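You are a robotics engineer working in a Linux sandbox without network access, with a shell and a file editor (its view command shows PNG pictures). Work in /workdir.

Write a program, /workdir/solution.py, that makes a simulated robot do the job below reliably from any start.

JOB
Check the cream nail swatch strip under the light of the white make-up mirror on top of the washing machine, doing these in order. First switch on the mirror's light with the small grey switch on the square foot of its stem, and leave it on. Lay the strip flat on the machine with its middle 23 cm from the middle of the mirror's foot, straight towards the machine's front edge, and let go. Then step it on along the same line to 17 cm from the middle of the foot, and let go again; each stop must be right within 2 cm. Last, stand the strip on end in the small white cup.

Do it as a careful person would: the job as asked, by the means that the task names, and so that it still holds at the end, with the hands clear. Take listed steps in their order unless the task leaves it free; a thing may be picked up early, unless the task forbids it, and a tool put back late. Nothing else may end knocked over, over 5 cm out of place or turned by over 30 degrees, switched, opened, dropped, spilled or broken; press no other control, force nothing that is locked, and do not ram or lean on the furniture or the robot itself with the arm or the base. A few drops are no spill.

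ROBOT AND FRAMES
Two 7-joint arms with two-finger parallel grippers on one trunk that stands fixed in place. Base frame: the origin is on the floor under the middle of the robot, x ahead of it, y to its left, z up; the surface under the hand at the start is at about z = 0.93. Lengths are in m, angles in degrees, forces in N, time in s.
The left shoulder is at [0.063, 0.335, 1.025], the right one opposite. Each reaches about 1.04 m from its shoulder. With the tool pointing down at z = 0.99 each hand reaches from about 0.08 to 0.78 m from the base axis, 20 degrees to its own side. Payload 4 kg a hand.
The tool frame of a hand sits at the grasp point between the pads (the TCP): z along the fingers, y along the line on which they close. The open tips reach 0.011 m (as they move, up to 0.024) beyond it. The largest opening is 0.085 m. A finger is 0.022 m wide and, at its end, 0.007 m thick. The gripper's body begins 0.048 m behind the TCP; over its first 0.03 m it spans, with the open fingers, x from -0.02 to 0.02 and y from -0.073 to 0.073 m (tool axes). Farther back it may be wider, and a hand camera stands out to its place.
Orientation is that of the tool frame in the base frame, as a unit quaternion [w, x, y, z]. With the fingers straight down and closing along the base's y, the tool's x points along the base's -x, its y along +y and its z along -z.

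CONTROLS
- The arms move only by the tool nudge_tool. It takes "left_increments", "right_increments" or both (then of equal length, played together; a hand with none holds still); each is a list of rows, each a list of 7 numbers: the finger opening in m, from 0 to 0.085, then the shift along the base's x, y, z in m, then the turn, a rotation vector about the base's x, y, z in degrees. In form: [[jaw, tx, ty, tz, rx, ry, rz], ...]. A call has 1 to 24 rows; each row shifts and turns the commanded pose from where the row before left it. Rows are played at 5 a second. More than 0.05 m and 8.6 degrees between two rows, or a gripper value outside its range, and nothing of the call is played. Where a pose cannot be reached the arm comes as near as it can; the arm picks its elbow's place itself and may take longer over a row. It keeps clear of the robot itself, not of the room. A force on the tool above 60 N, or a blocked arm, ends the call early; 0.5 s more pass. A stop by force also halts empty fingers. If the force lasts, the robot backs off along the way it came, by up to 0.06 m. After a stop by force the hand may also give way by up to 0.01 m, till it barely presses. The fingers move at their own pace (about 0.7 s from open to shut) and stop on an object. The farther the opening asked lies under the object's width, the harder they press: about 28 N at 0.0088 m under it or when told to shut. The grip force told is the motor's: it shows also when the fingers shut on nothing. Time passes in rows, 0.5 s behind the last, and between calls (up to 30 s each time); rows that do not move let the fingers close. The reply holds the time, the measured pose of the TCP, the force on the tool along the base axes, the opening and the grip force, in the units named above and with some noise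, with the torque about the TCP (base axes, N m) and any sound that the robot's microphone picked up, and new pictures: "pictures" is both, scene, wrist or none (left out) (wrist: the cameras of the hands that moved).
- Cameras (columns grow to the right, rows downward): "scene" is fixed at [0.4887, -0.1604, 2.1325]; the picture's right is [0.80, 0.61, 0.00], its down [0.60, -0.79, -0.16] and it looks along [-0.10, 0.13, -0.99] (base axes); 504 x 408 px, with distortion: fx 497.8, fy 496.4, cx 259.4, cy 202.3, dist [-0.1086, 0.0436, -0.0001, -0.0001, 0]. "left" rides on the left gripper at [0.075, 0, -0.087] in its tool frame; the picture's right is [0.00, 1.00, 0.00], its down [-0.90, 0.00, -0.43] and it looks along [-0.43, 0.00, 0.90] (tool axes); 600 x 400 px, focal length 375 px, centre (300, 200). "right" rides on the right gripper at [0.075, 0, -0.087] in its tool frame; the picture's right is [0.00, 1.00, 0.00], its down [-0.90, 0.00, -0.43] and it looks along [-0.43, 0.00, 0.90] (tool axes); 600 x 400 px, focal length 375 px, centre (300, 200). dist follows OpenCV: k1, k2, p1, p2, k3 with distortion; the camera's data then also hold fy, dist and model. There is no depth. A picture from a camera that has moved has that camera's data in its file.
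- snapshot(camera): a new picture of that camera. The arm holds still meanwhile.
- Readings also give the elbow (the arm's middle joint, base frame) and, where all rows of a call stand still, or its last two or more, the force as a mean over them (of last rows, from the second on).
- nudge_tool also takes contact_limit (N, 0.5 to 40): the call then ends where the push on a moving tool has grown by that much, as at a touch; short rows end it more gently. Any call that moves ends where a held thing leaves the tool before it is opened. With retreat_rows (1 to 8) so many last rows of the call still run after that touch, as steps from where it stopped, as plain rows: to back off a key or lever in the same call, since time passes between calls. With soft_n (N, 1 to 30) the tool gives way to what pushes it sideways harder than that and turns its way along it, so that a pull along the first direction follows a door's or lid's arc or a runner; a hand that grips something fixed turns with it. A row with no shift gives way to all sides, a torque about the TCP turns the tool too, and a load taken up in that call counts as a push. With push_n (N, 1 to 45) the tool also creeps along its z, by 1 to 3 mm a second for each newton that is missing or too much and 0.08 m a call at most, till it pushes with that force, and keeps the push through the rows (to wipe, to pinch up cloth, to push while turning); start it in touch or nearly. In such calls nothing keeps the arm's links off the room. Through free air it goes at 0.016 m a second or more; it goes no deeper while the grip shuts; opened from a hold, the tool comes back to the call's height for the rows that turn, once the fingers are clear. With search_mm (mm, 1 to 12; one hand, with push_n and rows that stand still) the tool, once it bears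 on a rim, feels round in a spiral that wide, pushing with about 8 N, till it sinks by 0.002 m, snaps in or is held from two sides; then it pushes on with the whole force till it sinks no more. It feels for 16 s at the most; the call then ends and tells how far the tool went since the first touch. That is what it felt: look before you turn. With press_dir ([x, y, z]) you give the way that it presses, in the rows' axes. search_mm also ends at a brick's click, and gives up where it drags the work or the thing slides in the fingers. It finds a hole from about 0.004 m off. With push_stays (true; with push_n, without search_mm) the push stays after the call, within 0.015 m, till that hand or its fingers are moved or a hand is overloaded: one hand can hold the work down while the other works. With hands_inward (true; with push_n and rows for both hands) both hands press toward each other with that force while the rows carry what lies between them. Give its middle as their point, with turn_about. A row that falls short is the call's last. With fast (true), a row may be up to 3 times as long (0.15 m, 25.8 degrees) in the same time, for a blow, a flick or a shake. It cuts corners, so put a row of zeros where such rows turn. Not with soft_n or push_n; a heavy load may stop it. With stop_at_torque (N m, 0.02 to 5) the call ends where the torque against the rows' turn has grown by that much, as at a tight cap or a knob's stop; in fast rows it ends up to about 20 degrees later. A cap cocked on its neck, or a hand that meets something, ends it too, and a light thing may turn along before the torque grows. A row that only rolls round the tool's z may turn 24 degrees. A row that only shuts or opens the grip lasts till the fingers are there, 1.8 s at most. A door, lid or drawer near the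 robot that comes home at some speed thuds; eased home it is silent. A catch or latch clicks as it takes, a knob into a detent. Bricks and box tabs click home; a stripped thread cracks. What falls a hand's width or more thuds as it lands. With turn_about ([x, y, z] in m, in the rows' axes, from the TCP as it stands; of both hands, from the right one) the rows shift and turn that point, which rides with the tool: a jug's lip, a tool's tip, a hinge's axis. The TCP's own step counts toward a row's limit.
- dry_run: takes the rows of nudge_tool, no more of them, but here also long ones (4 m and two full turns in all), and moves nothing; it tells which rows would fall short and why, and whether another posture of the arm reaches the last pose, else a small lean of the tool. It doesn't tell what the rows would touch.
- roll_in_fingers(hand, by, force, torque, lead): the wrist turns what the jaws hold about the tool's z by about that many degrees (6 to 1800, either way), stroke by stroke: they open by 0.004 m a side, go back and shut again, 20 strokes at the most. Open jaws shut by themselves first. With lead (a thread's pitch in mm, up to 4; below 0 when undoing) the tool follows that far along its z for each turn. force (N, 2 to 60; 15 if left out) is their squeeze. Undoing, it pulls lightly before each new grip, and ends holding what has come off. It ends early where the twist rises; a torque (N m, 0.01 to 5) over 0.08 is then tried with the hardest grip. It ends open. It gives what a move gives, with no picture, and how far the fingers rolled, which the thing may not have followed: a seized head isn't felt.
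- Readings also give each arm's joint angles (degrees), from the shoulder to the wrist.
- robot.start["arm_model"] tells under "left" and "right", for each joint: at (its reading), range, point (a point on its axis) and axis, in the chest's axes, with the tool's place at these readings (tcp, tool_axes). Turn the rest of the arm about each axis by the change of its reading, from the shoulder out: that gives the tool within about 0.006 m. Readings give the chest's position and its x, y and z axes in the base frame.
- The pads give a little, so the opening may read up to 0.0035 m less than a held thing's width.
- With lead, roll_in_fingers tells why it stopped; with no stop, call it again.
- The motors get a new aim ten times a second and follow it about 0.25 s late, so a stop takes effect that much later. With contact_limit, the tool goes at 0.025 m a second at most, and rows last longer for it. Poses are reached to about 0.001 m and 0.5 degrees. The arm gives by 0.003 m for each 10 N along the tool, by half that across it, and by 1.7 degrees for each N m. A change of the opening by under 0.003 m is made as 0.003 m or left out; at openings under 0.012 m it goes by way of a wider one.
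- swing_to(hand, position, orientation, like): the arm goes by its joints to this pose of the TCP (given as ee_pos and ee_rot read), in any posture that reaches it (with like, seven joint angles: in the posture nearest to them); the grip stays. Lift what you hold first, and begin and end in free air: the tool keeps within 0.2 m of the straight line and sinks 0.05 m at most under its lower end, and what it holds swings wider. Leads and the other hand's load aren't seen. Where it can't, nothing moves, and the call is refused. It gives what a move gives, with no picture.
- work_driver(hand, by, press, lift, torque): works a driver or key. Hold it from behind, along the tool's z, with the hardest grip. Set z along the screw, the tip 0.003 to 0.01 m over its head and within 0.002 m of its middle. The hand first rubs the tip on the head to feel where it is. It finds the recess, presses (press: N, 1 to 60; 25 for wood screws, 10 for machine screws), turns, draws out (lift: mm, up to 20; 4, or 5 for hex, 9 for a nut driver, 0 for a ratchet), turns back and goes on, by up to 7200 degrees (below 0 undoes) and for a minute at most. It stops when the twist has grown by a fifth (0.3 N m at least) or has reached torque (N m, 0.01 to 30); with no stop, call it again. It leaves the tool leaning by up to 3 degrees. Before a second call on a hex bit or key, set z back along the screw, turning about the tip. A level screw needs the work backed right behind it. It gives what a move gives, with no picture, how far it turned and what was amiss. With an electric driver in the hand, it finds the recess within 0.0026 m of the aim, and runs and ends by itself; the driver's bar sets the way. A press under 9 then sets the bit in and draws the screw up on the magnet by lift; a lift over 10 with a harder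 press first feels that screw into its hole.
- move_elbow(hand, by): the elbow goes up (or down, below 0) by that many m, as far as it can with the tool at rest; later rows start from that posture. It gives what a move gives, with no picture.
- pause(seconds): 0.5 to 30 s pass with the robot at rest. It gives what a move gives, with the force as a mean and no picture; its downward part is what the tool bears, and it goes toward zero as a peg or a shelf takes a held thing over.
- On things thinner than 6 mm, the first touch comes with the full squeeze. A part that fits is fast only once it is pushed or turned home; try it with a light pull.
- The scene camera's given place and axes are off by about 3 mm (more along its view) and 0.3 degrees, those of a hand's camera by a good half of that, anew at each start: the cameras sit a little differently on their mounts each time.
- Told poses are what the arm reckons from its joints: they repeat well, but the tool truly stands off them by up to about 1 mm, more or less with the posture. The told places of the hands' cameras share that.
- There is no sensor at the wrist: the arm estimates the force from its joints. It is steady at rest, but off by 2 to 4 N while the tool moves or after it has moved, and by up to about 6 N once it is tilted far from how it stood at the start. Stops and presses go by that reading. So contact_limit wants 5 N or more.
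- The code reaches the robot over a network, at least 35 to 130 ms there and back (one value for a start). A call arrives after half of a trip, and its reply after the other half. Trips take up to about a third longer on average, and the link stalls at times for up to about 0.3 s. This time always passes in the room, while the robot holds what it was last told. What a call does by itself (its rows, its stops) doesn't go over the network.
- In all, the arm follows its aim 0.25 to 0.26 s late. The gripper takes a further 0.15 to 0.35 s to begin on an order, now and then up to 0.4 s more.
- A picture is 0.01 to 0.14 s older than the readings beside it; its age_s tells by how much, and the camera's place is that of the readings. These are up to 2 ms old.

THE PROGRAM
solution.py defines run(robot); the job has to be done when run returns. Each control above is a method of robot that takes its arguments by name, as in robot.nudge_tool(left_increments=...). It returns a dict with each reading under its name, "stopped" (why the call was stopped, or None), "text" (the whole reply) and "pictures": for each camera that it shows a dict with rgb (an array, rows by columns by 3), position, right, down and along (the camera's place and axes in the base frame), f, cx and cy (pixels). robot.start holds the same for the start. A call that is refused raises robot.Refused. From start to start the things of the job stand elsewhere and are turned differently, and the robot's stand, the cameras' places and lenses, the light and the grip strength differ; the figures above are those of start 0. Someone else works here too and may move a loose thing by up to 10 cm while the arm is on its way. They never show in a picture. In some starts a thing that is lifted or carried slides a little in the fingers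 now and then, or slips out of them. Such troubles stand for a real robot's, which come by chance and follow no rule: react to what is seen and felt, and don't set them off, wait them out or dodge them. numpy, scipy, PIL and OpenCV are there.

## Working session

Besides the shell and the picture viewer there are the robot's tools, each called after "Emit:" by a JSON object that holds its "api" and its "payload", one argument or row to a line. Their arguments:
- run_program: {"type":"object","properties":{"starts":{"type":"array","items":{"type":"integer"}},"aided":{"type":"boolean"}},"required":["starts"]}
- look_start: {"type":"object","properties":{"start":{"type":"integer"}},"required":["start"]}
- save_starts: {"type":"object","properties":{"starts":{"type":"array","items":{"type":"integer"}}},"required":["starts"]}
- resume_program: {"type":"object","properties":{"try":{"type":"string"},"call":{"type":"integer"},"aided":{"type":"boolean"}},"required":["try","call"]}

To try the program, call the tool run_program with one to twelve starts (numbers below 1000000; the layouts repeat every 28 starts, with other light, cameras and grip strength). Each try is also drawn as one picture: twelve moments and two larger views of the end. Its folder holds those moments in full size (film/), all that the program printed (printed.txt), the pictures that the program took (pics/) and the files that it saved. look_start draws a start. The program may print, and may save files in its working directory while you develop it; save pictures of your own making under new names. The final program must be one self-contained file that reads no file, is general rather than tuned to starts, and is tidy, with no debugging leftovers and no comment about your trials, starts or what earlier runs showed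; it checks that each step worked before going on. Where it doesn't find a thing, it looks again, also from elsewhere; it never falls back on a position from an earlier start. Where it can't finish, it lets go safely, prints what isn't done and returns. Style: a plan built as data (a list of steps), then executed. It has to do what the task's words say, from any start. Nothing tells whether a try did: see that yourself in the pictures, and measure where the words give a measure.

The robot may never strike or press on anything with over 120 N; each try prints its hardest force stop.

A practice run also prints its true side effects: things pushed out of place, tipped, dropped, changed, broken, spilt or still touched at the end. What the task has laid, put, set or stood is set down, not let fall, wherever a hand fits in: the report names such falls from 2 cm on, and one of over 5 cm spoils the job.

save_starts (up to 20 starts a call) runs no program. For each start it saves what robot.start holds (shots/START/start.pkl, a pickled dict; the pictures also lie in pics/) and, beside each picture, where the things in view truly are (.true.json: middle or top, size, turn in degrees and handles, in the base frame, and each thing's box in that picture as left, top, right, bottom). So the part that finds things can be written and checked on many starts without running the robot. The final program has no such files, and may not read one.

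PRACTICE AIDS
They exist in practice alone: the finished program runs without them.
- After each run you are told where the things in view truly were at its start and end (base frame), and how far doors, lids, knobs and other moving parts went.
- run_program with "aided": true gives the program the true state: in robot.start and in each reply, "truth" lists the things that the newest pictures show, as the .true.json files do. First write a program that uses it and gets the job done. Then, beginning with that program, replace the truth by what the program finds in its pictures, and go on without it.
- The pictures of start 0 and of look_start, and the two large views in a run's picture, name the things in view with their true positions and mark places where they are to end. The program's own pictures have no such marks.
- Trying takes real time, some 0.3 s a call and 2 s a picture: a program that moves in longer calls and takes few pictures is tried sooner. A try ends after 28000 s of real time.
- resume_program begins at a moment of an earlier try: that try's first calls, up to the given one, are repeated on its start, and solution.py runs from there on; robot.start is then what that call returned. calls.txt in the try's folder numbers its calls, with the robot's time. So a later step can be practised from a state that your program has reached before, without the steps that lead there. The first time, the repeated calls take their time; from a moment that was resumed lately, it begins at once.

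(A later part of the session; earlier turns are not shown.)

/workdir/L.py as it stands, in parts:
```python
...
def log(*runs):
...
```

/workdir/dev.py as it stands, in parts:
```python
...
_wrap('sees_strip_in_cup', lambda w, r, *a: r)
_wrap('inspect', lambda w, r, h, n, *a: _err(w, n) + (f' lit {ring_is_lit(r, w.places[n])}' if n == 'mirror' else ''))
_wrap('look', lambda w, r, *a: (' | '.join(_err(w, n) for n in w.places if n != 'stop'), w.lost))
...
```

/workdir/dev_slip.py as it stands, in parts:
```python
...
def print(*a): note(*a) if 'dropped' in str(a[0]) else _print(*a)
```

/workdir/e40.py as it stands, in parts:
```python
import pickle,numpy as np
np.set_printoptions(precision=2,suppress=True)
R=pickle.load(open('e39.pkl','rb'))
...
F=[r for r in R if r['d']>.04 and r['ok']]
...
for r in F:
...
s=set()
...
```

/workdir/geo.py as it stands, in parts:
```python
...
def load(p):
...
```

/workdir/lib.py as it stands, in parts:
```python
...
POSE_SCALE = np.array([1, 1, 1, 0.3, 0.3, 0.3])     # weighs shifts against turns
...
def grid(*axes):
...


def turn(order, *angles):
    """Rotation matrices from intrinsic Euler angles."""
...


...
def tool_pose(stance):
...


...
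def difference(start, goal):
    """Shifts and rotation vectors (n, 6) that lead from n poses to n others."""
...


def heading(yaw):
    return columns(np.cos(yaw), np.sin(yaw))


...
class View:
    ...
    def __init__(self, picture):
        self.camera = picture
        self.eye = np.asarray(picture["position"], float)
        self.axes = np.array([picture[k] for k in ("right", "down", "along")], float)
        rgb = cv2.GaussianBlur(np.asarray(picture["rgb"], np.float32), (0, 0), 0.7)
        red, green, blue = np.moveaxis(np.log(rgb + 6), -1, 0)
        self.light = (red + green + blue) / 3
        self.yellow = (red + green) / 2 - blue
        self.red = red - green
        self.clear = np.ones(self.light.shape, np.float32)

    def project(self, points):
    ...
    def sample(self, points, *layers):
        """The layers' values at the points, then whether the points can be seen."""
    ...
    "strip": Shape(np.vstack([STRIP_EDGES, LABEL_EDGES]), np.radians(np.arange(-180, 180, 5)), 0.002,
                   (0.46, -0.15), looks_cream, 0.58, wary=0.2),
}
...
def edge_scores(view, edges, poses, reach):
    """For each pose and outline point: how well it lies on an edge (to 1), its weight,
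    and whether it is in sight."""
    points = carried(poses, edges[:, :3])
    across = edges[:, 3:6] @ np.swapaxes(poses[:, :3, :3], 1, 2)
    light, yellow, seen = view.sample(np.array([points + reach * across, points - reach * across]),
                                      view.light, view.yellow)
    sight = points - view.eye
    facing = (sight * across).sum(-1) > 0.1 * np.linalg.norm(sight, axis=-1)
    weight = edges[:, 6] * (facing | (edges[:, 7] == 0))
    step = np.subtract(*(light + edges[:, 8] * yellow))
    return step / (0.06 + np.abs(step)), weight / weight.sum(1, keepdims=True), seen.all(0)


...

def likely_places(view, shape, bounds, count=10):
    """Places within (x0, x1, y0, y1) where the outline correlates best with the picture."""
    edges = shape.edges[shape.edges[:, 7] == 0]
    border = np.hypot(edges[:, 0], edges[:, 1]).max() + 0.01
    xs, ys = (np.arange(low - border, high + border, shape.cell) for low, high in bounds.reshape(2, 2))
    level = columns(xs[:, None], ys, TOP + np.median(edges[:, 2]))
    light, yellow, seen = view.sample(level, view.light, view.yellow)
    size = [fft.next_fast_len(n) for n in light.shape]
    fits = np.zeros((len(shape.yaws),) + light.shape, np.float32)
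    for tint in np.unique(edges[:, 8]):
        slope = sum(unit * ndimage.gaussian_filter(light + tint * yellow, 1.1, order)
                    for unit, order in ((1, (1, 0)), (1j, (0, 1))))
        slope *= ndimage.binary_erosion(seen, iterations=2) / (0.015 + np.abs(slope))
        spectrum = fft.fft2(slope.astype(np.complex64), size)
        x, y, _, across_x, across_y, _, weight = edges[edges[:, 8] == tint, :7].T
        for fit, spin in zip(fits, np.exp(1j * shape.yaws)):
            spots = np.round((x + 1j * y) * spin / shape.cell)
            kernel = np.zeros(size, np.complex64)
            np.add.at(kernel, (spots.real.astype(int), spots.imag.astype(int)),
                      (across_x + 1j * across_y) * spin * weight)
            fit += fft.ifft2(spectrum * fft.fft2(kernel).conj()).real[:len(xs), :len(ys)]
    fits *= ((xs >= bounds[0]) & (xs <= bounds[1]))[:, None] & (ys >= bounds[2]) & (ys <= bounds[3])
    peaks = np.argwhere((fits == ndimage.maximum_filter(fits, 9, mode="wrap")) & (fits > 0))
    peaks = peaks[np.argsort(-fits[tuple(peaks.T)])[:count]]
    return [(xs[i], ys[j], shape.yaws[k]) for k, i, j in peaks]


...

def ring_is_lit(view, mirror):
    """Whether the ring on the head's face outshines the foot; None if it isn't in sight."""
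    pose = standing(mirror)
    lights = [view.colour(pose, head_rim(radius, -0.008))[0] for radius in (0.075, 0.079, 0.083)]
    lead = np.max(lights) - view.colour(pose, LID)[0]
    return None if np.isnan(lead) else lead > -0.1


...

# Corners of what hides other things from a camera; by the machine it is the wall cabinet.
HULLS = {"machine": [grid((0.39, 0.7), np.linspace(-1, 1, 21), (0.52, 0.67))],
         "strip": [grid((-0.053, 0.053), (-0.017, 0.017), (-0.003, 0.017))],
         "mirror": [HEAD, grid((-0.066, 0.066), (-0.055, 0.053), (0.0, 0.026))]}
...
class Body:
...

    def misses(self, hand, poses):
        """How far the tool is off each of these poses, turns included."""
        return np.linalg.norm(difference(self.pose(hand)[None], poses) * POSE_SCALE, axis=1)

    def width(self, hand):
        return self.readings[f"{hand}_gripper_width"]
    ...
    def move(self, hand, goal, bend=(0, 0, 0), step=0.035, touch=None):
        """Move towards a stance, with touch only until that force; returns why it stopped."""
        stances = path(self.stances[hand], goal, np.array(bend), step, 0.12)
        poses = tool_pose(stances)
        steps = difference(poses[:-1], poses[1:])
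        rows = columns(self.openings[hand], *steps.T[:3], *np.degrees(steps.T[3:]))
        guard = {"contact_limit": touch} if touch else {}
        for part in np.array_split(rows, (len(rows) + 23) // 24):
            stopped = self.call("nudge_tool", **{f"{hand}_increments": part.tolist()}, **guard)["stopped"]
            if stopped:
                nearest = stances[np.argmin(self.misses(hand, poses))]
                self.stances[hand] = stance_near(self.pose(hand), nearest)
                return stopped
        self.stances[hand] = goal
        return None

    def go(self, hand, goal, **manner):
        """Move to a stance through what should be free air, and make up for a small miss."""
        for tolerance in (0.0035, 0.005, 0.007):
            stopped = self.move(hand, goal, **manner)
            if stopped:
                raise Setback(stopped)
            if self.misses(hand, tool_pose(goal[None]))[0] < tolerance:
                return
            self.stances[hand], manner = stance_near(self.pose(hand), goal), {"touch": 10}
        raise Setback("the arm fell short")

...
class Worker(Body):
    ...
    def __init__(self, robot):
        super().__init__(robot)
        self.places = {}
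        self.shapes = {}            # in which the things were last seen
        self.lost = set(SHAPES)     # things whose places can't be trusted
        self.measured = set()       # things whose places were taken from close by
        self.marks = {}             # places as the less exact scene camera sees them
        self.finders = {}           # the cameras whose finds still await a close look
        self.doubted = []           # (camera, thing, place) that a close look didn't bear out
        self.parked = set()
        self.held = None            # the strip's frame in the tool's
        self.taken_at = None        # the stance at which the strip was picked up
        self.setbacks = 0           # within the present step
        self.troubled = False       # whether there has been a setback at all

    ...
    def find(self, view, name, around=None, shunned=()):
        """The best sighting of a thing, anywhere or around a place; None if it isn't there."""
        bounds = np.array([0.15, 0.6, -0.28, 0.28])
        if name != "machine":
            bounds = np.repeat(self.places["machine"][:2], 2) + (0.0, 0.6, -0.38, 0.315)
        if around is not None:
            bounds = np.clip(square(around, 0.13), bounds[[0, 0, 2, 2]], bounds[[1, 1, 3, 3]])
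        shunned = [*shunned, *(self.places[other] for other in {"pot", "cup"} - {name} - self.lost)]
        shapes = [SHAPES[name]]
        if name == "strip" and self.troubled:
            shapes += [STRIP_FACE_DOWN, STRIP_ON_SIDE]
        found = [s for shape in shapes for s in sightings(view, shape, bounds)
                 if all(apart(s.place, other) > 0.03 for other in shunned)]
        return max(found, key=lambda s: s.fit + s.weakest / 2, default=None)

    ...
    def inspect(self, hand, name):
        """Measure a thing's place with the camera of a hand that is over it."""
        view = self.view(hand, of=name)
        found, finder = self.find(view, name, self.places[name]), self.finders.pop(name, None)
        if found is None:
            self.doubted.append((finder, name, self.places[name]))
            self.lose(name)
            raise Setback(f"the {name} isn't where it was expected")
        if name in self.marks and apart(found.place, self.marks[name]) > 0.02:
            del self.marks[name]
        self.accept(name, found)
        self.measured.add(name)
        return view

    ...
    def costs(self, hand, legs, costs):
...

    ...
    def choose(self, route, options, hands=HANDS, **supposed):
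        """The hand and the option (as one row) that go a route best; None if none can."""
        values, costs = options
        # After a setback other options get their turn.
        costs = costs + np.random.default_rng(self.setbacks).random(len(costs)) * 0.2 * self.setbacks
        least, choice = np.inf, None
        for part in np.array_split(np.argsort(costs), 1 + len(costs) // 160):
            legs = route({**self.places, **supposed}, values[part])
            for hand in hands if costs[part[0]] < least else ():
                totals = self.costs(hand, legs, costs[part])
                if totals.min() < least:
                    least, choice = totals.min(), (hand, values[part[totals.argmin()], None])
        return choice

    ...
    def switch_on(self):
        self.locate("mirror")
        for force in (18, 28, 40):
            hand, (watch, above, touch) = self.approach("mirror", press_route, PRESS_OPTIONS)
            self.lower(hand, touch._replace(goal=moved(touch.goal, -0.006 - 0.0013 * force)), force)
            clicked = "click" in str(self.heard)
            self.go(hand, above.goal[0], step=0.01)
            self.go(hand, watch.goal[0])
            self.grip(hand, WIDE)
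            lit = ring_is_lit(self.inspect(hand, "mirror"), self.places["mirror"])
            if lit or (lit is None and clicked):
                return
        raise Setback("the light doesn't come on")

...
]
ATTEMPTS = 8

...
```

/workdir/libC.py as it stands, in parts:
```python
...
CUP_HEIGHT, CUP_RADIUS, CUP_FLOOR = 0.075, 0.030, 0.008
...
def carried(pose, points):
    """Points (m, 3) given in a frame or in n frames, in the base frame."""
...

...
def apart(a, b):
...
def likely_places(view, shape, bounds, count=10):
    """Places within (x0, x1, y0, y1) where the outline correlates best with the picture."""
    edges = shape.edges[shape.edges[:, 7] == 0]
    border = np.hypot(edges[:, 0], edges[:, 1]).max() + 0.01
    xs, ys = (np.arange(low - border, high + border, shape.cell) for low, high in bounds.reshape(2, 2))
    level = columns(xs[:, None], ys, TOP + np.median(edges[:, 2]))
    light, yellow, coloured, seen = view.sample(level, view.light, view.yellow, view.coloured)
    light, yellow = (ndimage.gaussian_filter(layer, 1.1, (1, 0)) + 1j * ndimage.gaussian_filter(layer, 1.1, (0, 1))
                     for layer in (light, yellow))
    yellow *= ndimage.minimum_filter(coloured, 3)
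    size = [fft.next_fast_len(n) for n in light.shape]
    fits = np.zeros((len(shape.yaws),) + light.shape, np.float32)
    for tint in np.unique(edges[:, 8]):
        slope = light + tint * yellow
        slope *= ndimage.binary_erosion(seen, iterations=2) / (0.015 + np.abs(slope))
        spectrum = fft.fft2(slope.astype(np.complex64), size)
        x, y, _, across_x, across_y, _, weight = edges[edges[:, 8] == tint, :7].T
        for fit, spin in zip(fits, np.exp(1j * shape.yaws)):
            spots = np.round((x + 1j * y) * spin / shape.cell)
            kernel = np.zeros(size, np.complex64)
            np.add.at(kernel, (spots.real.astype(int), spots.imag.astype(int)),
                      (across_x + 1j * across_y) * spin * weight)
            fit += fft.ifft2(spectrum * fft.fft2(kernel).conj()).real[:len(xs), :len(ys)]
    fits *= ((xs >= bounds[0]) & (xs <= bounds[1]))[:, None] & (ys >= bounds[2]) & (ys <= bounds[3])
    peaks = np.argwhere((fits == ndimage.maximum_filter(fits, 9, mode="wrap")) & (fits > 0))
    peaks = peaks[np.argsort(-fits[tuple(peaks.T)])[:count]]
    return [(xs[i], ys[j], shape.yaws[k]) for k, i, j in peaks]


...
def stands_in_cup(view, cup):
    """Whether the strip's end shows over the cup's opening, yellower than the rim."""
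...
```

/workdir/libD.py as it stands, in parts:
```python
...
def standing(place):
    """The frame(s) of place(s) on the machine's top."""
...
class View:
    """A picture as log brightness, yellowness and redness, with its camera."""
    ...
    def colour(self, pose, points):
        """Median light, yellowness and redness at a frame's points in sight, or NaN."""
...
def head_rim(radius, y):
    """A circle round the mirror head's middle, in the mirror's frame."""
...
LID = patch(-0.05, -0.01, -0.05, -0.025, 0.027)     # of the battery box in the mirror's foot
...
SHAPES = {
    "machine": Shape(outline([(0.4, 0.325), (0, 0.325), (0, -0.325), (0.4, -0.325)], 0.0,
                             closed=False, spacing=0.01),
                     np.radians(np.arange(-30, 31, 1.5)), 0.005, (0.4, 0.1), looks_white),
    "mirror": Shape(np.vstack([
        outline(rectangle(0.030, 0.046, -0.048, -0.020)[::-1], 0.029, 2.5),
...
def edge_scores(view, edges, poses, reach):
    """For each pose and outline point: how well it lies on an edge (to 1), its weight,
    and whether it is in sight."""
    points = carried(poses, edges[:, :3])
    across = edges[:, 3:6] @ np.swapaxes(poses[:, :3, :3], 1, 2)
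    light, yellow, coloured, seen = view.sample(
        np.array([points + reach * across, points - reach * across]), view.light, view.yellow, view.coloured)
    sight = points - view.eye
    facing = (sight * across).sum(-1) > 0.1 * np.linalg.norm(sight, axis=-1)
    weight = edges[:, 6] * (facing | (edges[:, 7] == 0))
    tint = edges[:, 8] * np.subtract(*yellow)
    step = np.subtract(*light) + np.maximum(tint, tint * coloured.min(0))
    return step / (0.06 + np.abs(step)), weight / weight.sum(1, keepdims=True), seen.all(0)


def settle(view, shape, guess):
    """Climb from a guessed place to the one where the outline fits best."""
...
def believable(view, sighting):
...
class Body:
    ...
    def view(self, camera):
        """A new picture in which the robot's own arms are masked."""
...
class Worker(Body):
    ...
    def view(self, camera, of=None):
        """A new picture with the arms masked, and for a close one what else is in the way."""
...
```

View /workdir/m1.png

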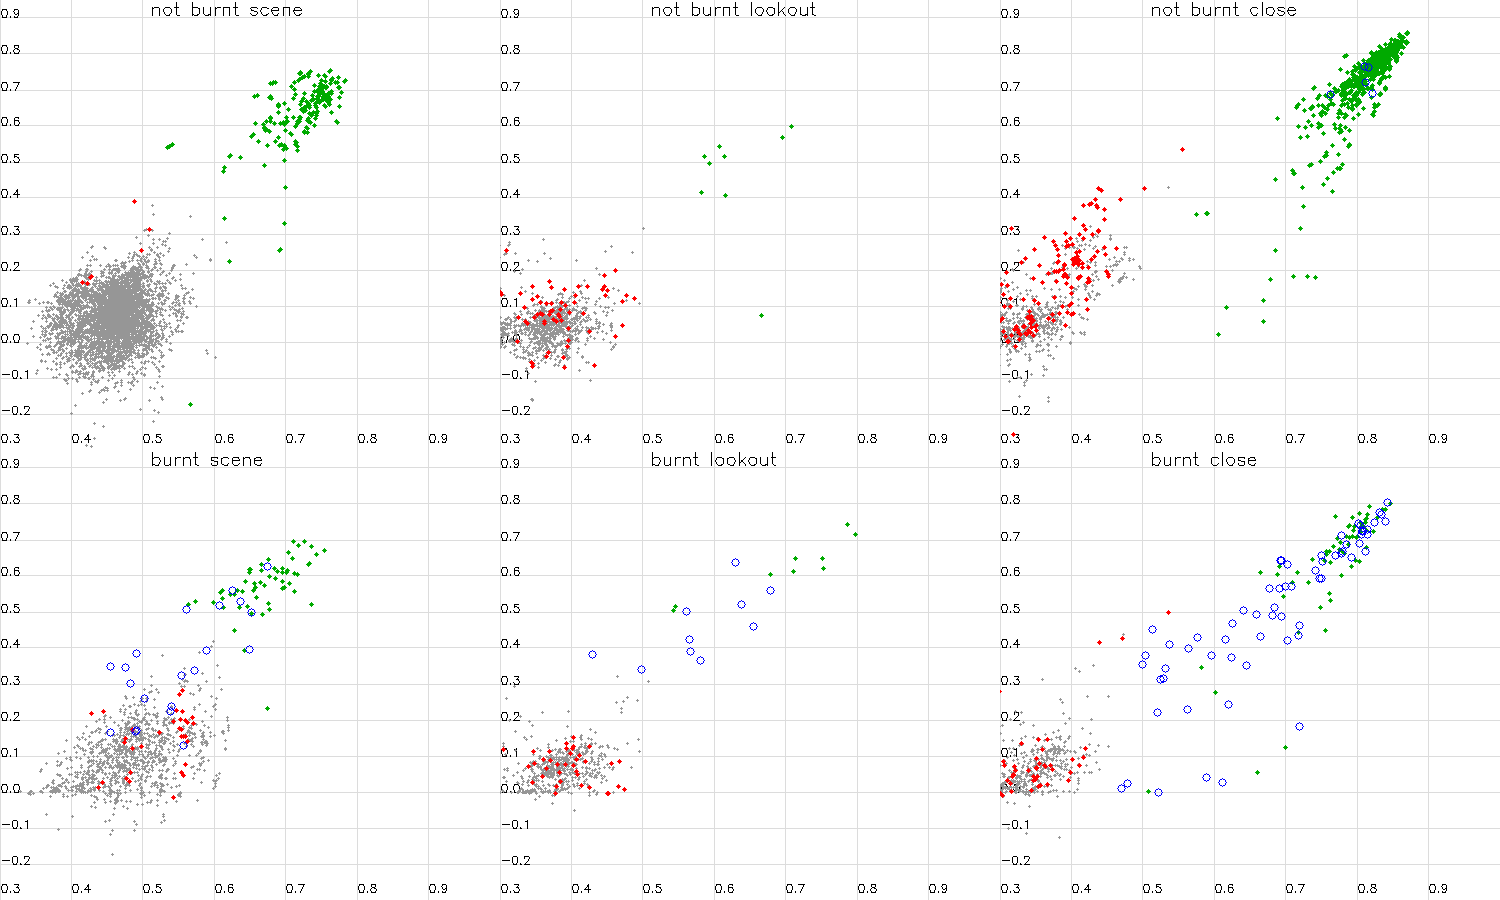

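```bash
cd /workdir && cat > e46.py <<'E'
import pickle,glob,numpy as np,L,multiprocessing as mp
from libD import *
runs=sorted({int(d.split('/')[1][:3]) for d in glob.glob('runs/*/log.pkl')})
Ls=[e for e in L.log(*[r for r in runs if r>=8]) if e['T']]
print(Ls[0]['T']['mirror light switch'])
S=[e for e in Ls if e['camera']!='scene' and 'inspect' in e['stack'] and ('switch_on' in e['stack']) and 'mirror light switch' in e['T'] and 'mirror' in e['places']]
def job(e):
    p0=L.pic(e); base=L.view(e); out=[]
    for g in (0.7,1,1.12,1.25):
        p=dict(p0); p['rgb']=np.uint8(np.clip(p['rgb']*g,0,255)); v=View(p); v.clear=base.clear
        r=settle(v,SHAPES['mirror'],np.r_[e['truth']['mirror'],e['places']['mirror'][2]])
        pose=standing(r.place)
        lights=[v.colour(pose, head_rim(radius, -0.008))[0] for radius in (0.075, 0.079, 0.083)]
        out.append((g,r.fit,r.weakest,believable(v,r),np.max(lights),v.colour(pose,LID)[0],'survey' not in e['stack']))
    return e['id'],np.array(out,float)
with mp.Pool(2) as P: R=P.map(job,S)
A=np.array([r[1] for r in R]); np.set_printoptions(precision=2,suppress=True,linewidth=160)
for k in range(4):
    a=A[:,k]; lead=a[:,4]-a[:,5]; on=a[:,6]>0
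    print('g',a[0,0],len(a),'fit min',a[:,1].min().round(2),'not believed',(a[:,3]==0).sum(),'nan',np.isnan(lead).sum(),
      'before press max',np.sort(lead[~on&~np.isnan(lead)])[-6:],'after press min',np.sort(lead[on&~np.isnan(lead)])[:8])
    print('    ring light before',np.sort(a[~on&~np.isnan(lead),4])[-6:],'after',np.sort(a[on&~np.isnan(lead),4])[:8])
print([r[0] for r in R if r[1][1,3]==0])
E
export OMP_NUM_THREADS=1; python e46.py; echo; for d in runs/0{15,16,17,22}_*; do grep -c "click" $d/dev.txt; done | sort | uniq -c; grep -h -B1 "\-> lower" runs/0{12,14,15,16,17,22}_*/dev.txt | grep click | sed 's/.*F\[/F[/' | cut -c1-150 | head -8
```

```text
{'name': 'mirror light switch', 'centre': [0.7, -0.114, 0.958], 'moves': 'turns', 'axis': [-1.0, 0.0, 0.0], 'pivot': [0.7, -0.113, 0.954], 'now': -0.0, 'shut_open': [0.0, 24.0]}
g 0.7 126 fit min 0.45 not believed 1 nan 0 before press max [0.17 0.17 0.18 0.19 0.2  0.21] after press min [-0.36 -0.36 -0.28  0.    0.01  0.03  0.04  0.04]
    ring light before [5.21 5.21 5.21 5.21 5.21 5.21] after [4.66 4.68 4.84 5.08 5.1  5.13 5.13 5.14]
g 1.0 126 fit min 0.45 not believed 1 nan 0 before press max [0.17 0.17 0.19 0.19 0.21 0.21] after press min [-0.37 -0.36 -0.28  0.    0.01  0.03  0.04  0.04]
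    ring light before [5.56 5.56 5.56 5.56 5.56 5.56] after [5.   5.02 5.19 5.43 5.45 5.47 5.48 5.48]
g 1.12 126 fit min 0.46 not believed 1 nan 0 before press max [0.07 0.07 0.08 0.08 0.1  0.15] after press min [-0.37 -0.36 -0.25  0.    0.    0.    0.    0.  ]
    ring light before [5.56 5.56 5.56 5.56 5.56 5.56] after [5.11 5.13 5.3  5.54 5.56 5.56 5.56 5.56]
g 1.25 126 fit min 0.47 not believed 1 nan 0 before press max [0.   0.01 0.01 0.01 0.02 0.04] after press min [-0.34 -0.32 -0.16  0.    0.    0.    0.    0.  ]
    ring light before [5.56 5.56 5.56 5.56 5.56 5.56] after [5.21 5.24 5.4  5.56 5.56 5.56 5.56 5.56]
['16/3:5']

     21 1
F[3.2, -0.2, 1.7] click stopped in row 13 (right hand): the force on the tool changed by as much as was asked; the commanded pose now 
F[0.1, -0.5, 3.0] click stopped in row 12 (right hand): the force on the tool changed by as much as was asked; the commanded pose now 
F[-0.5, -2.6, 0.7] click stopped in row 12 (right hand): the force on the tool changed by as much as was asked; the commanded pose now 
F[0.8, -0.3, 2.1] click stopped in row 12 (right hand): the force on the tool changed by as much as was asked; the commanded pose now 
F[0.2, -1.3, 1.7] click stopped in row 13 (right hand): the force on the tool changed by as much as was asked; the commanded pose now 
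F[0.7, -0.2, 1.5] click stopped in row 12 (right hand): the force on the tool changed by as much as was asked; the commanded pose now 
F[1.5, 1.6, 5.4] click stopped in row 13 (right hand): the force on the tool changed by as much as was asked; the commanded pose now 
F[-3.1, 0.9, -0.1] click stopped in row 11 (right hand): the force on the tool changed by as much as was asked; the commanded pose now 
```

```bash
cd /workdir && python - <<'E'
s=open('e46.py').read()
s=s.replace("'survey' not in e['stack']","e['T']['mirror light switch']['now']>12")
s=s.replace("and ('switch_on' in e['stack']) and","and apart(e['picture']['position'],e['truth'].get('mirror',(9,9)))<.2 and e['held'] is None and e['n']<20 and")
open('e46.py','w').write(s)
E
export OMP_NUM_THREADS=1; python e46.py; python brief.py 16 3 | head -3 | cut -c1-600
```

```text
{'name': 'mirror light switch', 'centre': [0.7, -0.114, 0.958], 'moves': 'turns', 'axis': [-1.0, 0.0, 0.0], 'pivot': [0.7, -0.113, 0.954], 'now': -0.0, 'shut_open': [0.0, 24.0]}
g 0.7 111 fit min 0.0 not believed 10 nan 11 before press max [-0.26 -0.24 -0.23 -0.22 -0.14 -0.1 ] after press min [0.   0.01 0.03 0.04 0.05 0.05 0.05 0.06]
    ring light before [4.86 4.87 4.87 4.88 4.97 5.11] after [5.08 5.1  5.13 5.13 5.15 5.16 5.17 5.18]
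g 1.0 111 fit min 0.0 not believed 10 nan 11 before press max [-0.26 -0.24 -0.24 -0.22 -0.15 -0.1 ] after press min [0.   0.01 0.03 0.04 0.05 0.05 0.05 0.06]
    ring light before [5.21 5.21 5.22 5.23 5.32 5.46] after [5.43 5.45 5.47 5.48 5.5  5.51 5.51 5.52]
g 1.12 111 fit min 0.0 not believed 10 nan 11 before press max [-0.23 -0.22 -0.22 -0.15 -0.13 -0.03] after press min [0. 0. 0. 0. 0. 0. 0. 0.]
    ring light before [5.32 5.32 5.32 5.34 5.43 5.54] after [5.54 5.56 5.56 5.56 5.56 5.56 5.56 5.56]
g 1.25 111 fit min 0.0 not believed 10 nan 11 before press max [-0.14 -0.14 -0.14 -0.12 -0.04 -0.  ] after press min [0. 0. 0. 0. 0. 0. 0. 0.]
    ring light before [5.42 5.43 5.43 5.45 5.52 5.56] after [5.56 5.56 5.56 5.56 5.56 5.56 5.56 5.56]
['8/21:18', '12/76:18', '14/133:19', '15/12:19', '15/21:19', '16/12:19', '16/21:19', '16/3:5', '17/21:19', '17/4:16']
== runs/016_start3
3:Cright,0.7854,1.0472 5:mirror -0.7 e[0.9 0.6] lit False 9:low 0.0263 14:mirror 0.4 e[-2.  0.7] lit True DONE
 15:Cright,0.,0.2618,0.,0.,0. 17:strip 0.0 e[-1. 0.] 25:low 0.0079 30:strip -0.5 e[-1.  0.6] DONE
```

```bash
cd /workdir && cat > e47.py <<'E'
from L import *
np.set_printoptions(precision=3,suppress=True,linewidth=160)
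R=pickle.load(open('e39.pkl','rb'))
Ls=log(9,11,12,14,15,16,17,22); by={e['id']:(e,Ls[min(i+1,len(Ls)-1)]) for i,e in enumerate(Ls)}
rays=[];s=set()
for r in R:
    if r['cam']=='scene' and r['d']>.1 and r['fit']>.72 and r['weak']>.6 and r['loc'][0]>.44 and r['id'] in by:
        e,e2=by[r['id']]; k=(e['start'],round(r['loc'][1],1))
        if k in s: continue
        s.add(k); M=np.linalg.inv(standing((e['places'] or e2['places'])['machine']))
        eye=carried(M,np.array([e['picture']['position']]))[0]; p=np.r_[r['loc'],CUP_HEIGHT]
        at=lambda z:(eye+(p-eye)*(z-eye[2])/(p[2]-eye[2]))[:2]
        print(r['id'],'eye',eye,'seen %.2f'%r['seen'],'z.55',at(.55),'z.6',at(.6),'z.65',at(.65),'z.7',at(.7))
E
python e47.py
```

```text
9/37:3 eye [0.206 0.043 1.156] seen 0.75 z.55 [0.359 0.171] z.6 [0.347 0.161] z.65 [0.334 0.15 ] z.7 [0.321 0.139]
9/37:3 eye [0.206 0.043 1.156] seen 0.69 z.55 [0.36  0.098] z.6 [0.347 0.093] z.65 [0.335 0.089] z.7 [0.322 0.084]
11/57:3 eye [0.195 0.032 1.188] seen 1.00 z.55 [ 0.343 -0.138] z.6 [ 0.332 -0.125] z.65 [ 0.32  -0.112] z.7 [ 0.308 -0.098]
11/57:3 eye [0.195 0.032 1.188] seen 0.59 z.55 [0.362 0.096] z.6 [0.349 0.091] z.65 [0.336 0.086] z.7 [0.323 0.081]
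11/57:3 eye [0.195 0.032 1.188] seen 0.62 z.55 [0.363 0.17 ] z.6 [0.349 0.16 ] z.65 [0.336 0.149] z.7 [0.323 0.138]
11/73:3 eye [ 0.23  -0.113  1.214] seen 0.56 z.55 [0.367 0.1  ] z.6 [0.357 0.084] z.65 [0.347 0.068] z.7 [0.336 0.052]
12/60:15 eye [0.042 0.165 1.105] seen 0.53 z.55 [ 0.257 -0.063] z.6 [ 0.238 -0.043] z.65 [ 0.219 -0.022] z.7 [ 0.199 -0.001]
15/1:3 eye [0.184 0.034 1.188] seen 1.00 z.55 [ 0.34  -0.139] z.6 [ 0.327 -0.125] z.65 [ 0.315 -0.112] z.7 [ 0.303 -0.098]
15/1:3 eye [0.184 0.034 1.188] seen 0.59 z.55 [0.363 0.169] z.6 [0.349 0.159] z.65 [0.335 0.148] z.7 [0.321 0.137]
15/1:3 eye [0.184 0.034 1.188] seen 0.56 z.55 [0.363 0.095] z.6 [0.349 0.091] z.65 [0.335 0.086] z.7 [0.321 0.081]
17/4:3 eye [ 0.143 -0.321  1.088] seen 1.00 z.55 [ 0.304 -0.304] z.6 [ 0.289 -0.306] z.65 [ 0.274 -0.307] z.7 [ 0.259 -0.309]
22/2809:3 eye [0.228 0.024 1.158] seen 0.62 z.55 [0.365 0.1  ] z.6 [0.353 0.093] z.65 [0.342 0.087] z.7 [0.331 0.081]
22/2809:3 eye [0.228 0.024 1.158] seen 0.66 z.55 [0.365 0.17 ] z.6 [0.354 0.158] z.65 [0.342 0.146] z.7 [0.331 0.134]
22/2814:3 eye [0.182 0.133 1.192] seen 0.62 z.55 [0.362 0.159] z.6 [0.348 0.157] z.65 [0.334 0.155] z.7 [0.32  0.153]
22/2814:3 eye [0.182 0.133 1.192] seen 0.62 z.55 [0.362 0.086] z.6 [0.348 0.09 ] z.65 [0.334 0.093] z.7 [0.32  0.097]
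22/2814:146 eye [0.182 0.133 1.192] seen 0.56 z.55 [0.365 0.085] z.6 [0.351 0.089] z.65 [0.336 0.093] z.7 [0.322 0.096]
```

```bash
cd /workdir && python - <<'E'
def edit(path, *pairs):
    s=open(path).read()
    for a,b in pairs:
        assert s.count(a)==1,(path,a)
        s=s.replace(a,b)
    open(path,'w').write(s)
edit('src/2_see.py',
('''        self.red = red - green
''','''        self.red = red - green
        self.coloured = np.clip((254 - rgb.max(-1)) / 8, 0, 1)      # 0 where glare washes it out
'''),
('''    light, yellow, seen = view.sample(np.array([points + reach * across, points - reach * across]),
                                      view.light, view.yellow)
''','''    both_sides = np.array([points + reach * across, points - reach * across])
    light, yellow, coloured, seen = view.sample(both_sides, view.light, view.yellow, view.coloured)
'''),
('''    step = np.subtract(*(light + edges[:, 8] * yellow))
''','''    tint = edges[:, 8] * np.subtract(*yellow)
    # A washed-out colour may speak for an edge, but not against it.
    step = np.subtract(*light) + np.maximum(tint, tint * coloured.min(0))
'''),
('''def likely_places(''','''def gradient(layer):
    """A layer's slopes along its two axes, as complex numbers."""
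    return ndimage.gaussian_filter(layer, 1.1, (1, 0)) + 1j * ndimage.gaussian_filter(layer, 1.1, (0, 1))


def likely_places('''),
('''    light, yellow, seen = view.sample(level, view.light, view.yellow)
''','''    light, yellow, coloured, seen = view.sample(level, view.light, view.yellow, view.coloured)
    light, yellow = gradient(light), gradient(yellow) * ndimage.minimum_filter(coloured, 3)
'''),
('''        slope = sum(unit * ndimage.gaussian_filter(light + tint * yellow, 1.1, order)
                    for unit, order in ((1, (1, 0)), (1j, (0, 1))))
''','''        slope = light + tint * yellow
'''),
("looks_cream, 0.58, wary=0.2)","looks_cream, 0.45, wary=0.2)"),
('''def ring_is_lit(view, mirror):
    """Whether the ring on the head's face outshines the foot; None if it isn't in sight."""
''','''def ring_glow(view, mirror):
    """How much lighter than the foot the ring on the head's face is; NaN if it isn't in sight."""
'''),
('''    lead = np.max(lights) - view.colour(pose, LID)[0]
    return None if np.isnan(lead) else lead > -0.1
''','''    return np.max(lights) - view.colour(pose, LID)[0]
'''),
('''# Corners of what hides other things from a camera; by the machine it is the wall cabinet.
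HULLS = {"machine": [grid((0.39, 0.7), np.linspace(-1, 1, 21), (0.52, 0.67))],
''','''# Corners of what hides other things from a camera. By the machine that is the wall
# cabinet and its pair of knobs.
HULLS = {"machine": [grid((0.39, 0.7), np.linspace(-1, 1, 21), (0.52, 0.67)),
                     grid((0.34, 0.39), (0.075, 0.175), (0.59, 0.61))],
'''))
edit('src/5_job.py',
("key=lambda s: s.fit + s.weakest / 2,","key=lambda s: 2 * s.fit + s.weakest + s.seen,"),
('''        self.parked = set()
''','''        self.vain_looks = []        # tool poses from which a close look found nothing
        self.parked = set()
'''),
('''            self.doubted.append((finder, name, self.places[name]))
''','''            self.doubted.append((finder, name, self.places[name]))
            self.vain_looks.append(self.pose(hand))
'''),
('''            for hand in hands if costs[part[0]] < least else ():
                totals = self.costs(hand, legs, costs[part])
''','''            repeats = sum(distances(pose, tool_pose(legs[0].goal)) < 0.06 for pose in self.vain_looks)
            for hand in hands if costs[part[0]] < least else ():
                totals = self.costs(hand, legs, costs[part] + repeats)
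'''),
('''        # After a setback other options get their turn.
''','''        # After a setback other options get their turn, above all those with a new point of view.
'''),
('''    def misses(self, hand, poses):
        """How far the tool is off each of these poses, turns included."""
        return np.linalg.norm(difference(self.pose(hand)[None], poses) * POSE_SCALE, axis=1)

''',''),
("np.argmin(self.misses(hand, poses))","np.argmin(distances(self.pose(hand), poses))"),
("self.misses(hand, tool_pose(goal[None]))[0]","distances(self.pose(hand), tool_pose(goal[None]))[0]"),
('''            lit = ring_is_lit(self.inspect(hand, "mirror"), self.places["mirror"])
            if lit or (lit is None and clicked):
''','''            glow = ring_glow(self.inspect(hand, "mirror"), self.places["mirror"])
            dark = glow < -0.15
            if glow > -0.03 or (clicked and not dark):
'''),
("ATTEMPTS = 8","ATTEMPTS = 10"))
edit('src/1_base.py',
('''def heading(yaw):''','''def distances(pose, poses):
    """How far a pose is off each of n others, turns included."""
    return np.linalg.norm(difference(pose[None], poses) * POSE_SCALE, axis=1)


def heading(yaw):'''))
edit('dev.py',("f' lit {ring_is_lit(r, w.places[n])}'","f' glow {ring_glow(r, w.places[n]):.2f}'"))
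E
grep -n "misses\|ring_is_lit" src/*.py dev*.py; ./mk.sh; awk 'length>106' lib.py; export OMP_NUM_THREADS=1; python e39.py && python e40.py | head -12
```

```text
1193 lib.py
[3, 4, 5, 6, 7, 8, 9, 10, 11, 12, 14, 15, 16, 17, 22] 2463 1177
false believed 11
9/30:14        scene       loc [0.42 0.31] fit 0.79 weak 0.68 seen 0.81 in [3.97 0.34 0.15] rim [4.49 0.28 0.13] d 0.408
15/1:139       right       loc [ 0.4  -0.28] fit 0.67 weak 0.42 seen 0.62 in [4.06 0.11 0.09] rim [5.14 0.08 0.02] d 0.487
16/3:158       scene       loc [0.08 0.2 ] fit 0.68 weak 0.71 seen 0.63 in [4.94 0.15 0.07] rim [5.18 0.12 0.06] d 0.043
17/4:14        scene       loc [0.43 0.31] fit 0.72 weak 0.44 seen 1.00 in [3.57 0.29 0.07] rim [4.4  0.23 0.08] d 0.133
true 320 partly seen:
9/39:84        left  close loc [0.31 0.19] fit 0.77 weak 0.86 seen 0.53 in [4.5  0.1  0.07] rim [5.23 0.08 0.06] d 0.003
17/26:221      right close loc [0.14 0.28] fit 0.75 weak 0.69 seen 0.56 in [ 4.36  0.04 -0.01] rim [ 5.19  0.05 -0.  ] d 0.001
16/12:215      right close loc [0.16 0.18] fit 0.72 weak 0.63 seen 0.62 in [4.16 0.11 0.06] rim [5.15 0.1  0.05] d 0.004
11/71:128      left  close loc [0.31 0.17] fit 0.78 weak 0.88 seen 0.53 in [4.41 0.09 0.09] rim [5.35 0.08 0.07] d 0.003
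11/72:77       left  close loc [0.44 0.29] fit 0.78 weak 0.86 seen 0.53 in [4.35 0.15 0.14] rim [5.22 0.13 0.11] d 0.002
15/12:149      right close loc [0.16 0.18] fit 0.77 weak 0.66 seen 0.56 in [4.35 0.08 0.05] rim [5.33 0.05 0.04] d 0.001
```

```bash
cd /workdir && cat > e48.py <<'E'
import pickle,glob,numpy as np,L,multiprocessing as mp,libA,lib
runs=sorted({int(d.split('/')[1][:3]) for d in glob.glob('runs/*/log.pkl')})
Ls=[e for e in L.log(*[r for r in runs if r>=8]) if e['T'] and 'cup' in e['truth'] and e['held'] is None and (e['camera']=='scene' or 'look' in e['stack'] or 'sees_strip_in_cup' in e['stack'])]
keep=[];seen=set()
for e in Ls:
    s=e['truth'].get('strip'); e['in']=s is not None and s[2]>.97 and L.apart(s,e['truth']['cup'])<.03
    k=(e['start'],e['camera'],tuple(np.round(np.array(e['picture']['position'])/.03)),e['in'])
    if k not in seen: seen.add(k); keep.append(e)
def job(e):
    p0=L.pic(e); base=L.view(e); out=[]
    for g in (1,1.12,1.25):
        p=dict(p0); p['rgb']=np.uint8(np.clip(p['rgb']*g,0,255)); row=[]
        for m in (libA,lib):
            v=m.View(p); v.clear=base.clear
            row.append(m.stands_in_cup(v,np.r_[e['truth']['cup'][:2],0]))
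        out.append(row)
    return e['id'],e['camera'],e['in'],np.array(out)
with mp.Pool(2) as P: R=P.map(job,keep)
for scene in (True,False):
  for truth in (True,False):
    S=[r for r in R if r[2]==truth and (r[1]=='scene')==scene]
    if S: print('scene',scene,'in cup',truth,len(S),np.sum([r[3] for r in S],0).tolist(),[r[0] for r in S if (r[3][0,1]!=truth)][:8])
E
export OMP_NUM_THREADS=1; time python e48.py
```

```text
scene True in cup True 38 [[38, 38], [32, 32], [20, 20]] []
scene True in cup False 42 [[0, 0], [0, 0], [0, 0]] []
scene False in cup True 12 [[3, 4], [3, 4], [3, 3]] ['8/0:80', '8/21:114', '8/5:81', '9/30:104', '9/36:69', '9/37:69', '9/38:69', '9/39:89']
scene False in cup False 47 [[0, 0], [0, 0], [0, 0]] []
real	0m15.734s
user	0m26.223s
sys	0m0.984s
```

Emit:
{"api": "run_program", "payload": {
  "starts": [2809,2814,2824],
  "aided": true
}}

```text
start 2809: the program ran to its end; ended at 155 s after 70 calls; force stops 0; side effects: none; picture: runs/023_start2809/film.png
truly, at the start (base frame, m): mirror light switch middle [0.777, -0.159, 0.958], turned to -0.0 degrees (shut 0.0, open 24.0); nail swatch middle [0.516, -0.217, 0.937], turned 90.0 degrees; washer top top [0.625, -0.025, 0.93], turned -90.0 degrees; rinsing cup middle [0.534, 0.099, 0.968], turned 66.0 degrees; washer program dial middle [0.286, -0.02, 0.856], turned to -0.0 degrees (shut 0.0, open 315.0); washer power button middle [0.294, -0.205, 0.84], slid to -0.0 (shut 0.0, open 0.002); washer start button middle [0.294, -0.31, 0.84], slid to -0.0 (shut 0.0, open 0.002); washer soap drawer middle [0.377, 0.191, 0.85], slid to 0.0 (shut 0.0, open 0.2); make-up mirror head middle [0.74, -0.1, 1.13], turned to 0.0 degrees (shut 0.0, open 60.0); gel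 polish pot middle [0.607, -0.31, 0.939], turned 0.0 degrees
truly, at the end (base frame, m): mirror light switch middle [0.777, -0.158, 0.958], turned to 24.0 degrees (shut 0.0, open 24.0); nail swatch middle [0.535, 0.097, 0.989], turned -170.0 degrees; washer top top [0.625, -0.025, 0.93], turned -90.0 degrees; rinsing cup middle [0.534, 0.099, 0.968], turned 66.0 degrees; lint screen middle [0.45, -0.54, 0.954], turned 0.0 degrees; dryer water tank middle [0.368, -0.482, 0.848], slid to 0.0 (shut 0.0, open 0.2); gel polish pot middle [0.607, -0.31, 0.939], turned 0.0 degrees; washer soap drawer middle [0.377, 0.191, 0.85], slid to 0.0 (shut 0.0, open 0.2); dryer program dial middle [0.286, -0.695, 0.856], turned to -0.0 degrees (shut 0.0, open 315.0)
truly, parts that move: mirror light switch turns from 0 (shut) to 24 (open) degrees: -0 at the start, -0 to 24 on the way, 24 at the end; washer program dial turns from 0 (shut) to 315 (open) degrees: -0 at the start, -0 to -0 on the way, -0 at the end; washer power button slides from 0 (shut) to 2 (open) mm: -0 at the start, -0 to -0 on the way, -0 at the end; washer start button slides from 0 (shut) to 2 (open) mm: -0 at the start, -0 to -0 on the way, -0 at the end; washer soap drawer slides from 0 (shut) to 200 (open) mm: 0 at the start, 0 to 0 on the way, 0 at the end; make-up mirror head turns from 0 (shut) to 60 (open) degrees: 0 at the start, 0 to 0 on the way, 0 at the end; dryer water tank slides from 0 (shut) to 200 (open) mm: 0 at the start, 0 to 0 on the way, 0 at the end; make-up mirror lid turns from 0 (shut) to 92 (open) degrees: -0 at the start, -0 to -0 on the way, -0 at the end

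start 2814: the program ran to its end; ended at 165 s after 73 calls; force stops 0; side effects: none; picture: runs/023_start2814/film.png
truly, at the start (base frame, m): mirror light switch middle [0.709, 0.011, 0.958], turned to -0.0 degrees (shut 0.0, open 24.0); nail swatch middle [0.544, -0.283, 0.937], turned 90.0 degrees; washer top top [0.675, -0.025, 0.93], turned -90.0 degrees; rinsing cup middle [0.564, 0.261, 0.968], turned 178.0 degrees; make-up mirror head middle [0.672, 0.07, 1.13], turned to 0.0 degrees (shut 0.0, open 60.0); washer program dial middle [0.336, -0.02, 0.856], turned to -0.0 degrees (shut 0.0, open 315.0); washer power button middle [0.344, -0.205, 0.84], slid to -0.0 (shut 0.0, open 0.002); gel polish pot middle [0.62, -0.215, 0.939], turned 0.0 degrees; washer soap drawer middle [0.427, 0.191, 0.85], slid to 0.0 (shut 0.0, open 0.2); make-up mirror lid middle [0.642, 0.008, 0.956], turned to -0.0 degrees (shut 0.0, open 92.0); washer start button middle [0.344, -0.31, 0.84], slid to -0.0 (shut 0.0, open 0.002); make-up mirror middle [0.672, 0.044, 1.03], turned 0.0 degrees
truly, at the end (base frame, m): mirror light switch middle [0.709, 0.013, 0.958], turned to 24.0 degrees (shut 0.0, open 24.0); nail swatch middle [0.571, 0.258, 0.989], turned -110.0 degrees; washer top top [0.675, -0.025, 0.93], turned -90.0 degrees; rinsing cup middle [0.565, 0.261, 0.968], turned 178.0 degrees; lint screen middle [0.5, -0.54, 0.954], turned 0.0 degrees; dryer water tank middle [0.418, -0.482, 0.848], slid to 0.0 (shut 0.0, open 0.2); lint ball middle [0.47, -0.7, 0.935], turned 150.0 degrees; washer soap drawer middle [0.427, 0.191, 0.85], slid to 0.0 (shut 0.0, open 0.2); dryer program dial middle [0.336, -0.695, 0.856], turned to -0.0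 degrees (shut 0.0, open 315.0); gel polish pot middle [0.62, -0.215, 0.939], turned 0.0 degrees; lint ball middle [0.57, -0.73, 0.935], turned 100.0 degrees
truly, parts that move: mirror light switch turns from 0 (shut) to 24 (open) degrees: -0 at the start, -0 to 24 on the way, 24 at the end; make-up mirror head turns from 0 (shut) to 60 (open) degrees: 0 at the start, 0 to 0 on the way, 0 at the end; washer program dial turns from 0 (shut) to 315 (open) degrees: -0 at the start, -0 to -0 on the way, -0 at the end; washer power button slides from 0 (shut) to 2 (open) mm: -0 at the start, -0 to -0 on the way, -0 at the end; washer soap drawer slides from 0 (shut) to 200 (open) mm: 0 at the start, 0 to 0 on the way, 0 at the end; make-up mirror lid turns from 0 (shut) to 92 (open) degrees: -0 at the start, -0 to -0 on the way, -0 at the end; washer start button slides from 0 (shut) to 2 (open) mm: -0 at the start, -0 to -0 on the way, -0 at the end; dryer water tank slides from 0 (shut) to 200 (open) mm: 0 at the start, 0 to 0 on the way, 0 at the end

start 2824: the program ran to its end; ended at 178 s after 74 calls; force stops 0; side effects: none; picture: runs/023_start2824/film.png
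truly, at the start (base frame, m): mirror light switch middle [0.717, 0.082, 0.958], turned to -0.0 degrees (shut 0.0, open 24.0); nail swatch middle [0.402, -0.006, 0.937], turned 90.0 degrees; washer top top [0.625, -0.075, 0.93], turned -90.0 degrees; rinsing cup middle [0.367, 0.225, 0.968], turned -45.0 degrees; washer program dial middle [0.286, -0.07, 0.856], turned to -0.0 degrees (shut 0.0, open 315.0); washer soap drawer middle [0.377, 0.141, 0.85], slid to 0.0 (shut 0.0, open 0.2); make-up mirror head middle [0.68, 0.141, 1.13], turned to 0.0 degrees (shut 0.0, open 60.0); make-up mirror lid middle [0.65, 0.079, 0.956], turned to -0.0 degrees (shut 0.0, open 92.0); gel polish pot middle [0.57, -0.305, 0.939], turned 0.0 degrees; washer power button middle [0.294, -0.255, 0.84], slid to -0.0 (shut 0.0, open 0.002); make-up mirror middle [0.68, 0.115, 1.03], turned 0.0 degrees
truly, at the end (base frame, m): mirror light switch middle [0.717, 0.084, 0.958], turned to 24.0 degrees (shut 0.0, open 24.0); nail swatch middle [0.367, 0.228, 0.989], turned 10.0 degrees; washer top top [0.625, -0.075, 0.93], turned -90.0 degrees; rinsing cup middle [0.367, 0.225, 0.968], turned -45.0 degrees; lint screen middle [0.45, -0.59, 0.954], turned 0.0 degrees; dryer water tank middle [0.368, -0.532, 0.848], slid to 0.0 (shut 0.0, open 0.2); gel polish pot middle [0.57, -0.305, 0.939], turned 0.0 degrees; water heater dial middle [0.435, 0.698, 0.96], turned to 90.0 degrees (shut 0.0, open 180.0); washer soap drawer middle [0.377, 0.141, 0.85], slid to 0.0 (shut 0.0, open 0.2); dryer program dial middle [0.286, -0.745, 0.856], turned to -0.0 degrees (shut 0.0, open 315.0); make-up mirror head middle [0.68, 0.141, 1.13], turned to 0.0 degrees (shut 0.0, open 60.0)
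truly, parts that move: mirror light switch turns from 0 (shut) to 24 (open) degrees: -0 at the start, -0 to 24 on the way, 24 at the end; washer program dial turns from 0 (shut) to 315 (open) degrees: -0 at the start, -0 to -0 on the way, -0 at the end; washer soap drawer slides from 0 (shut) to 200 (open) mm: 0 at the start, 0 to 0 on the way, 0 at the end; make-up mirror head turns from 0 (shut) to 60 (open) degrees: 0 at the start, 0 to 0 on the way, 0 at the end; make-up mirror lid turns from 0 (shut) to 92 (open) degrees: -0 at the start, -0 to -0 on the way, -0 at the end; washer power button slides from 0 (shut) to 2 (open) mm: -0 at the start, -0 to -0 on the way, -0 at the end; water heater dial turns from 0 (shut) to 180 (open) degrees: 90 at the start, 90 to 90 on the way, 90 at the end; washer start button slides from 0 (shut) to 2 (open) mm: -0 at the start, -0 to -0 on the way, -0 at the end
```

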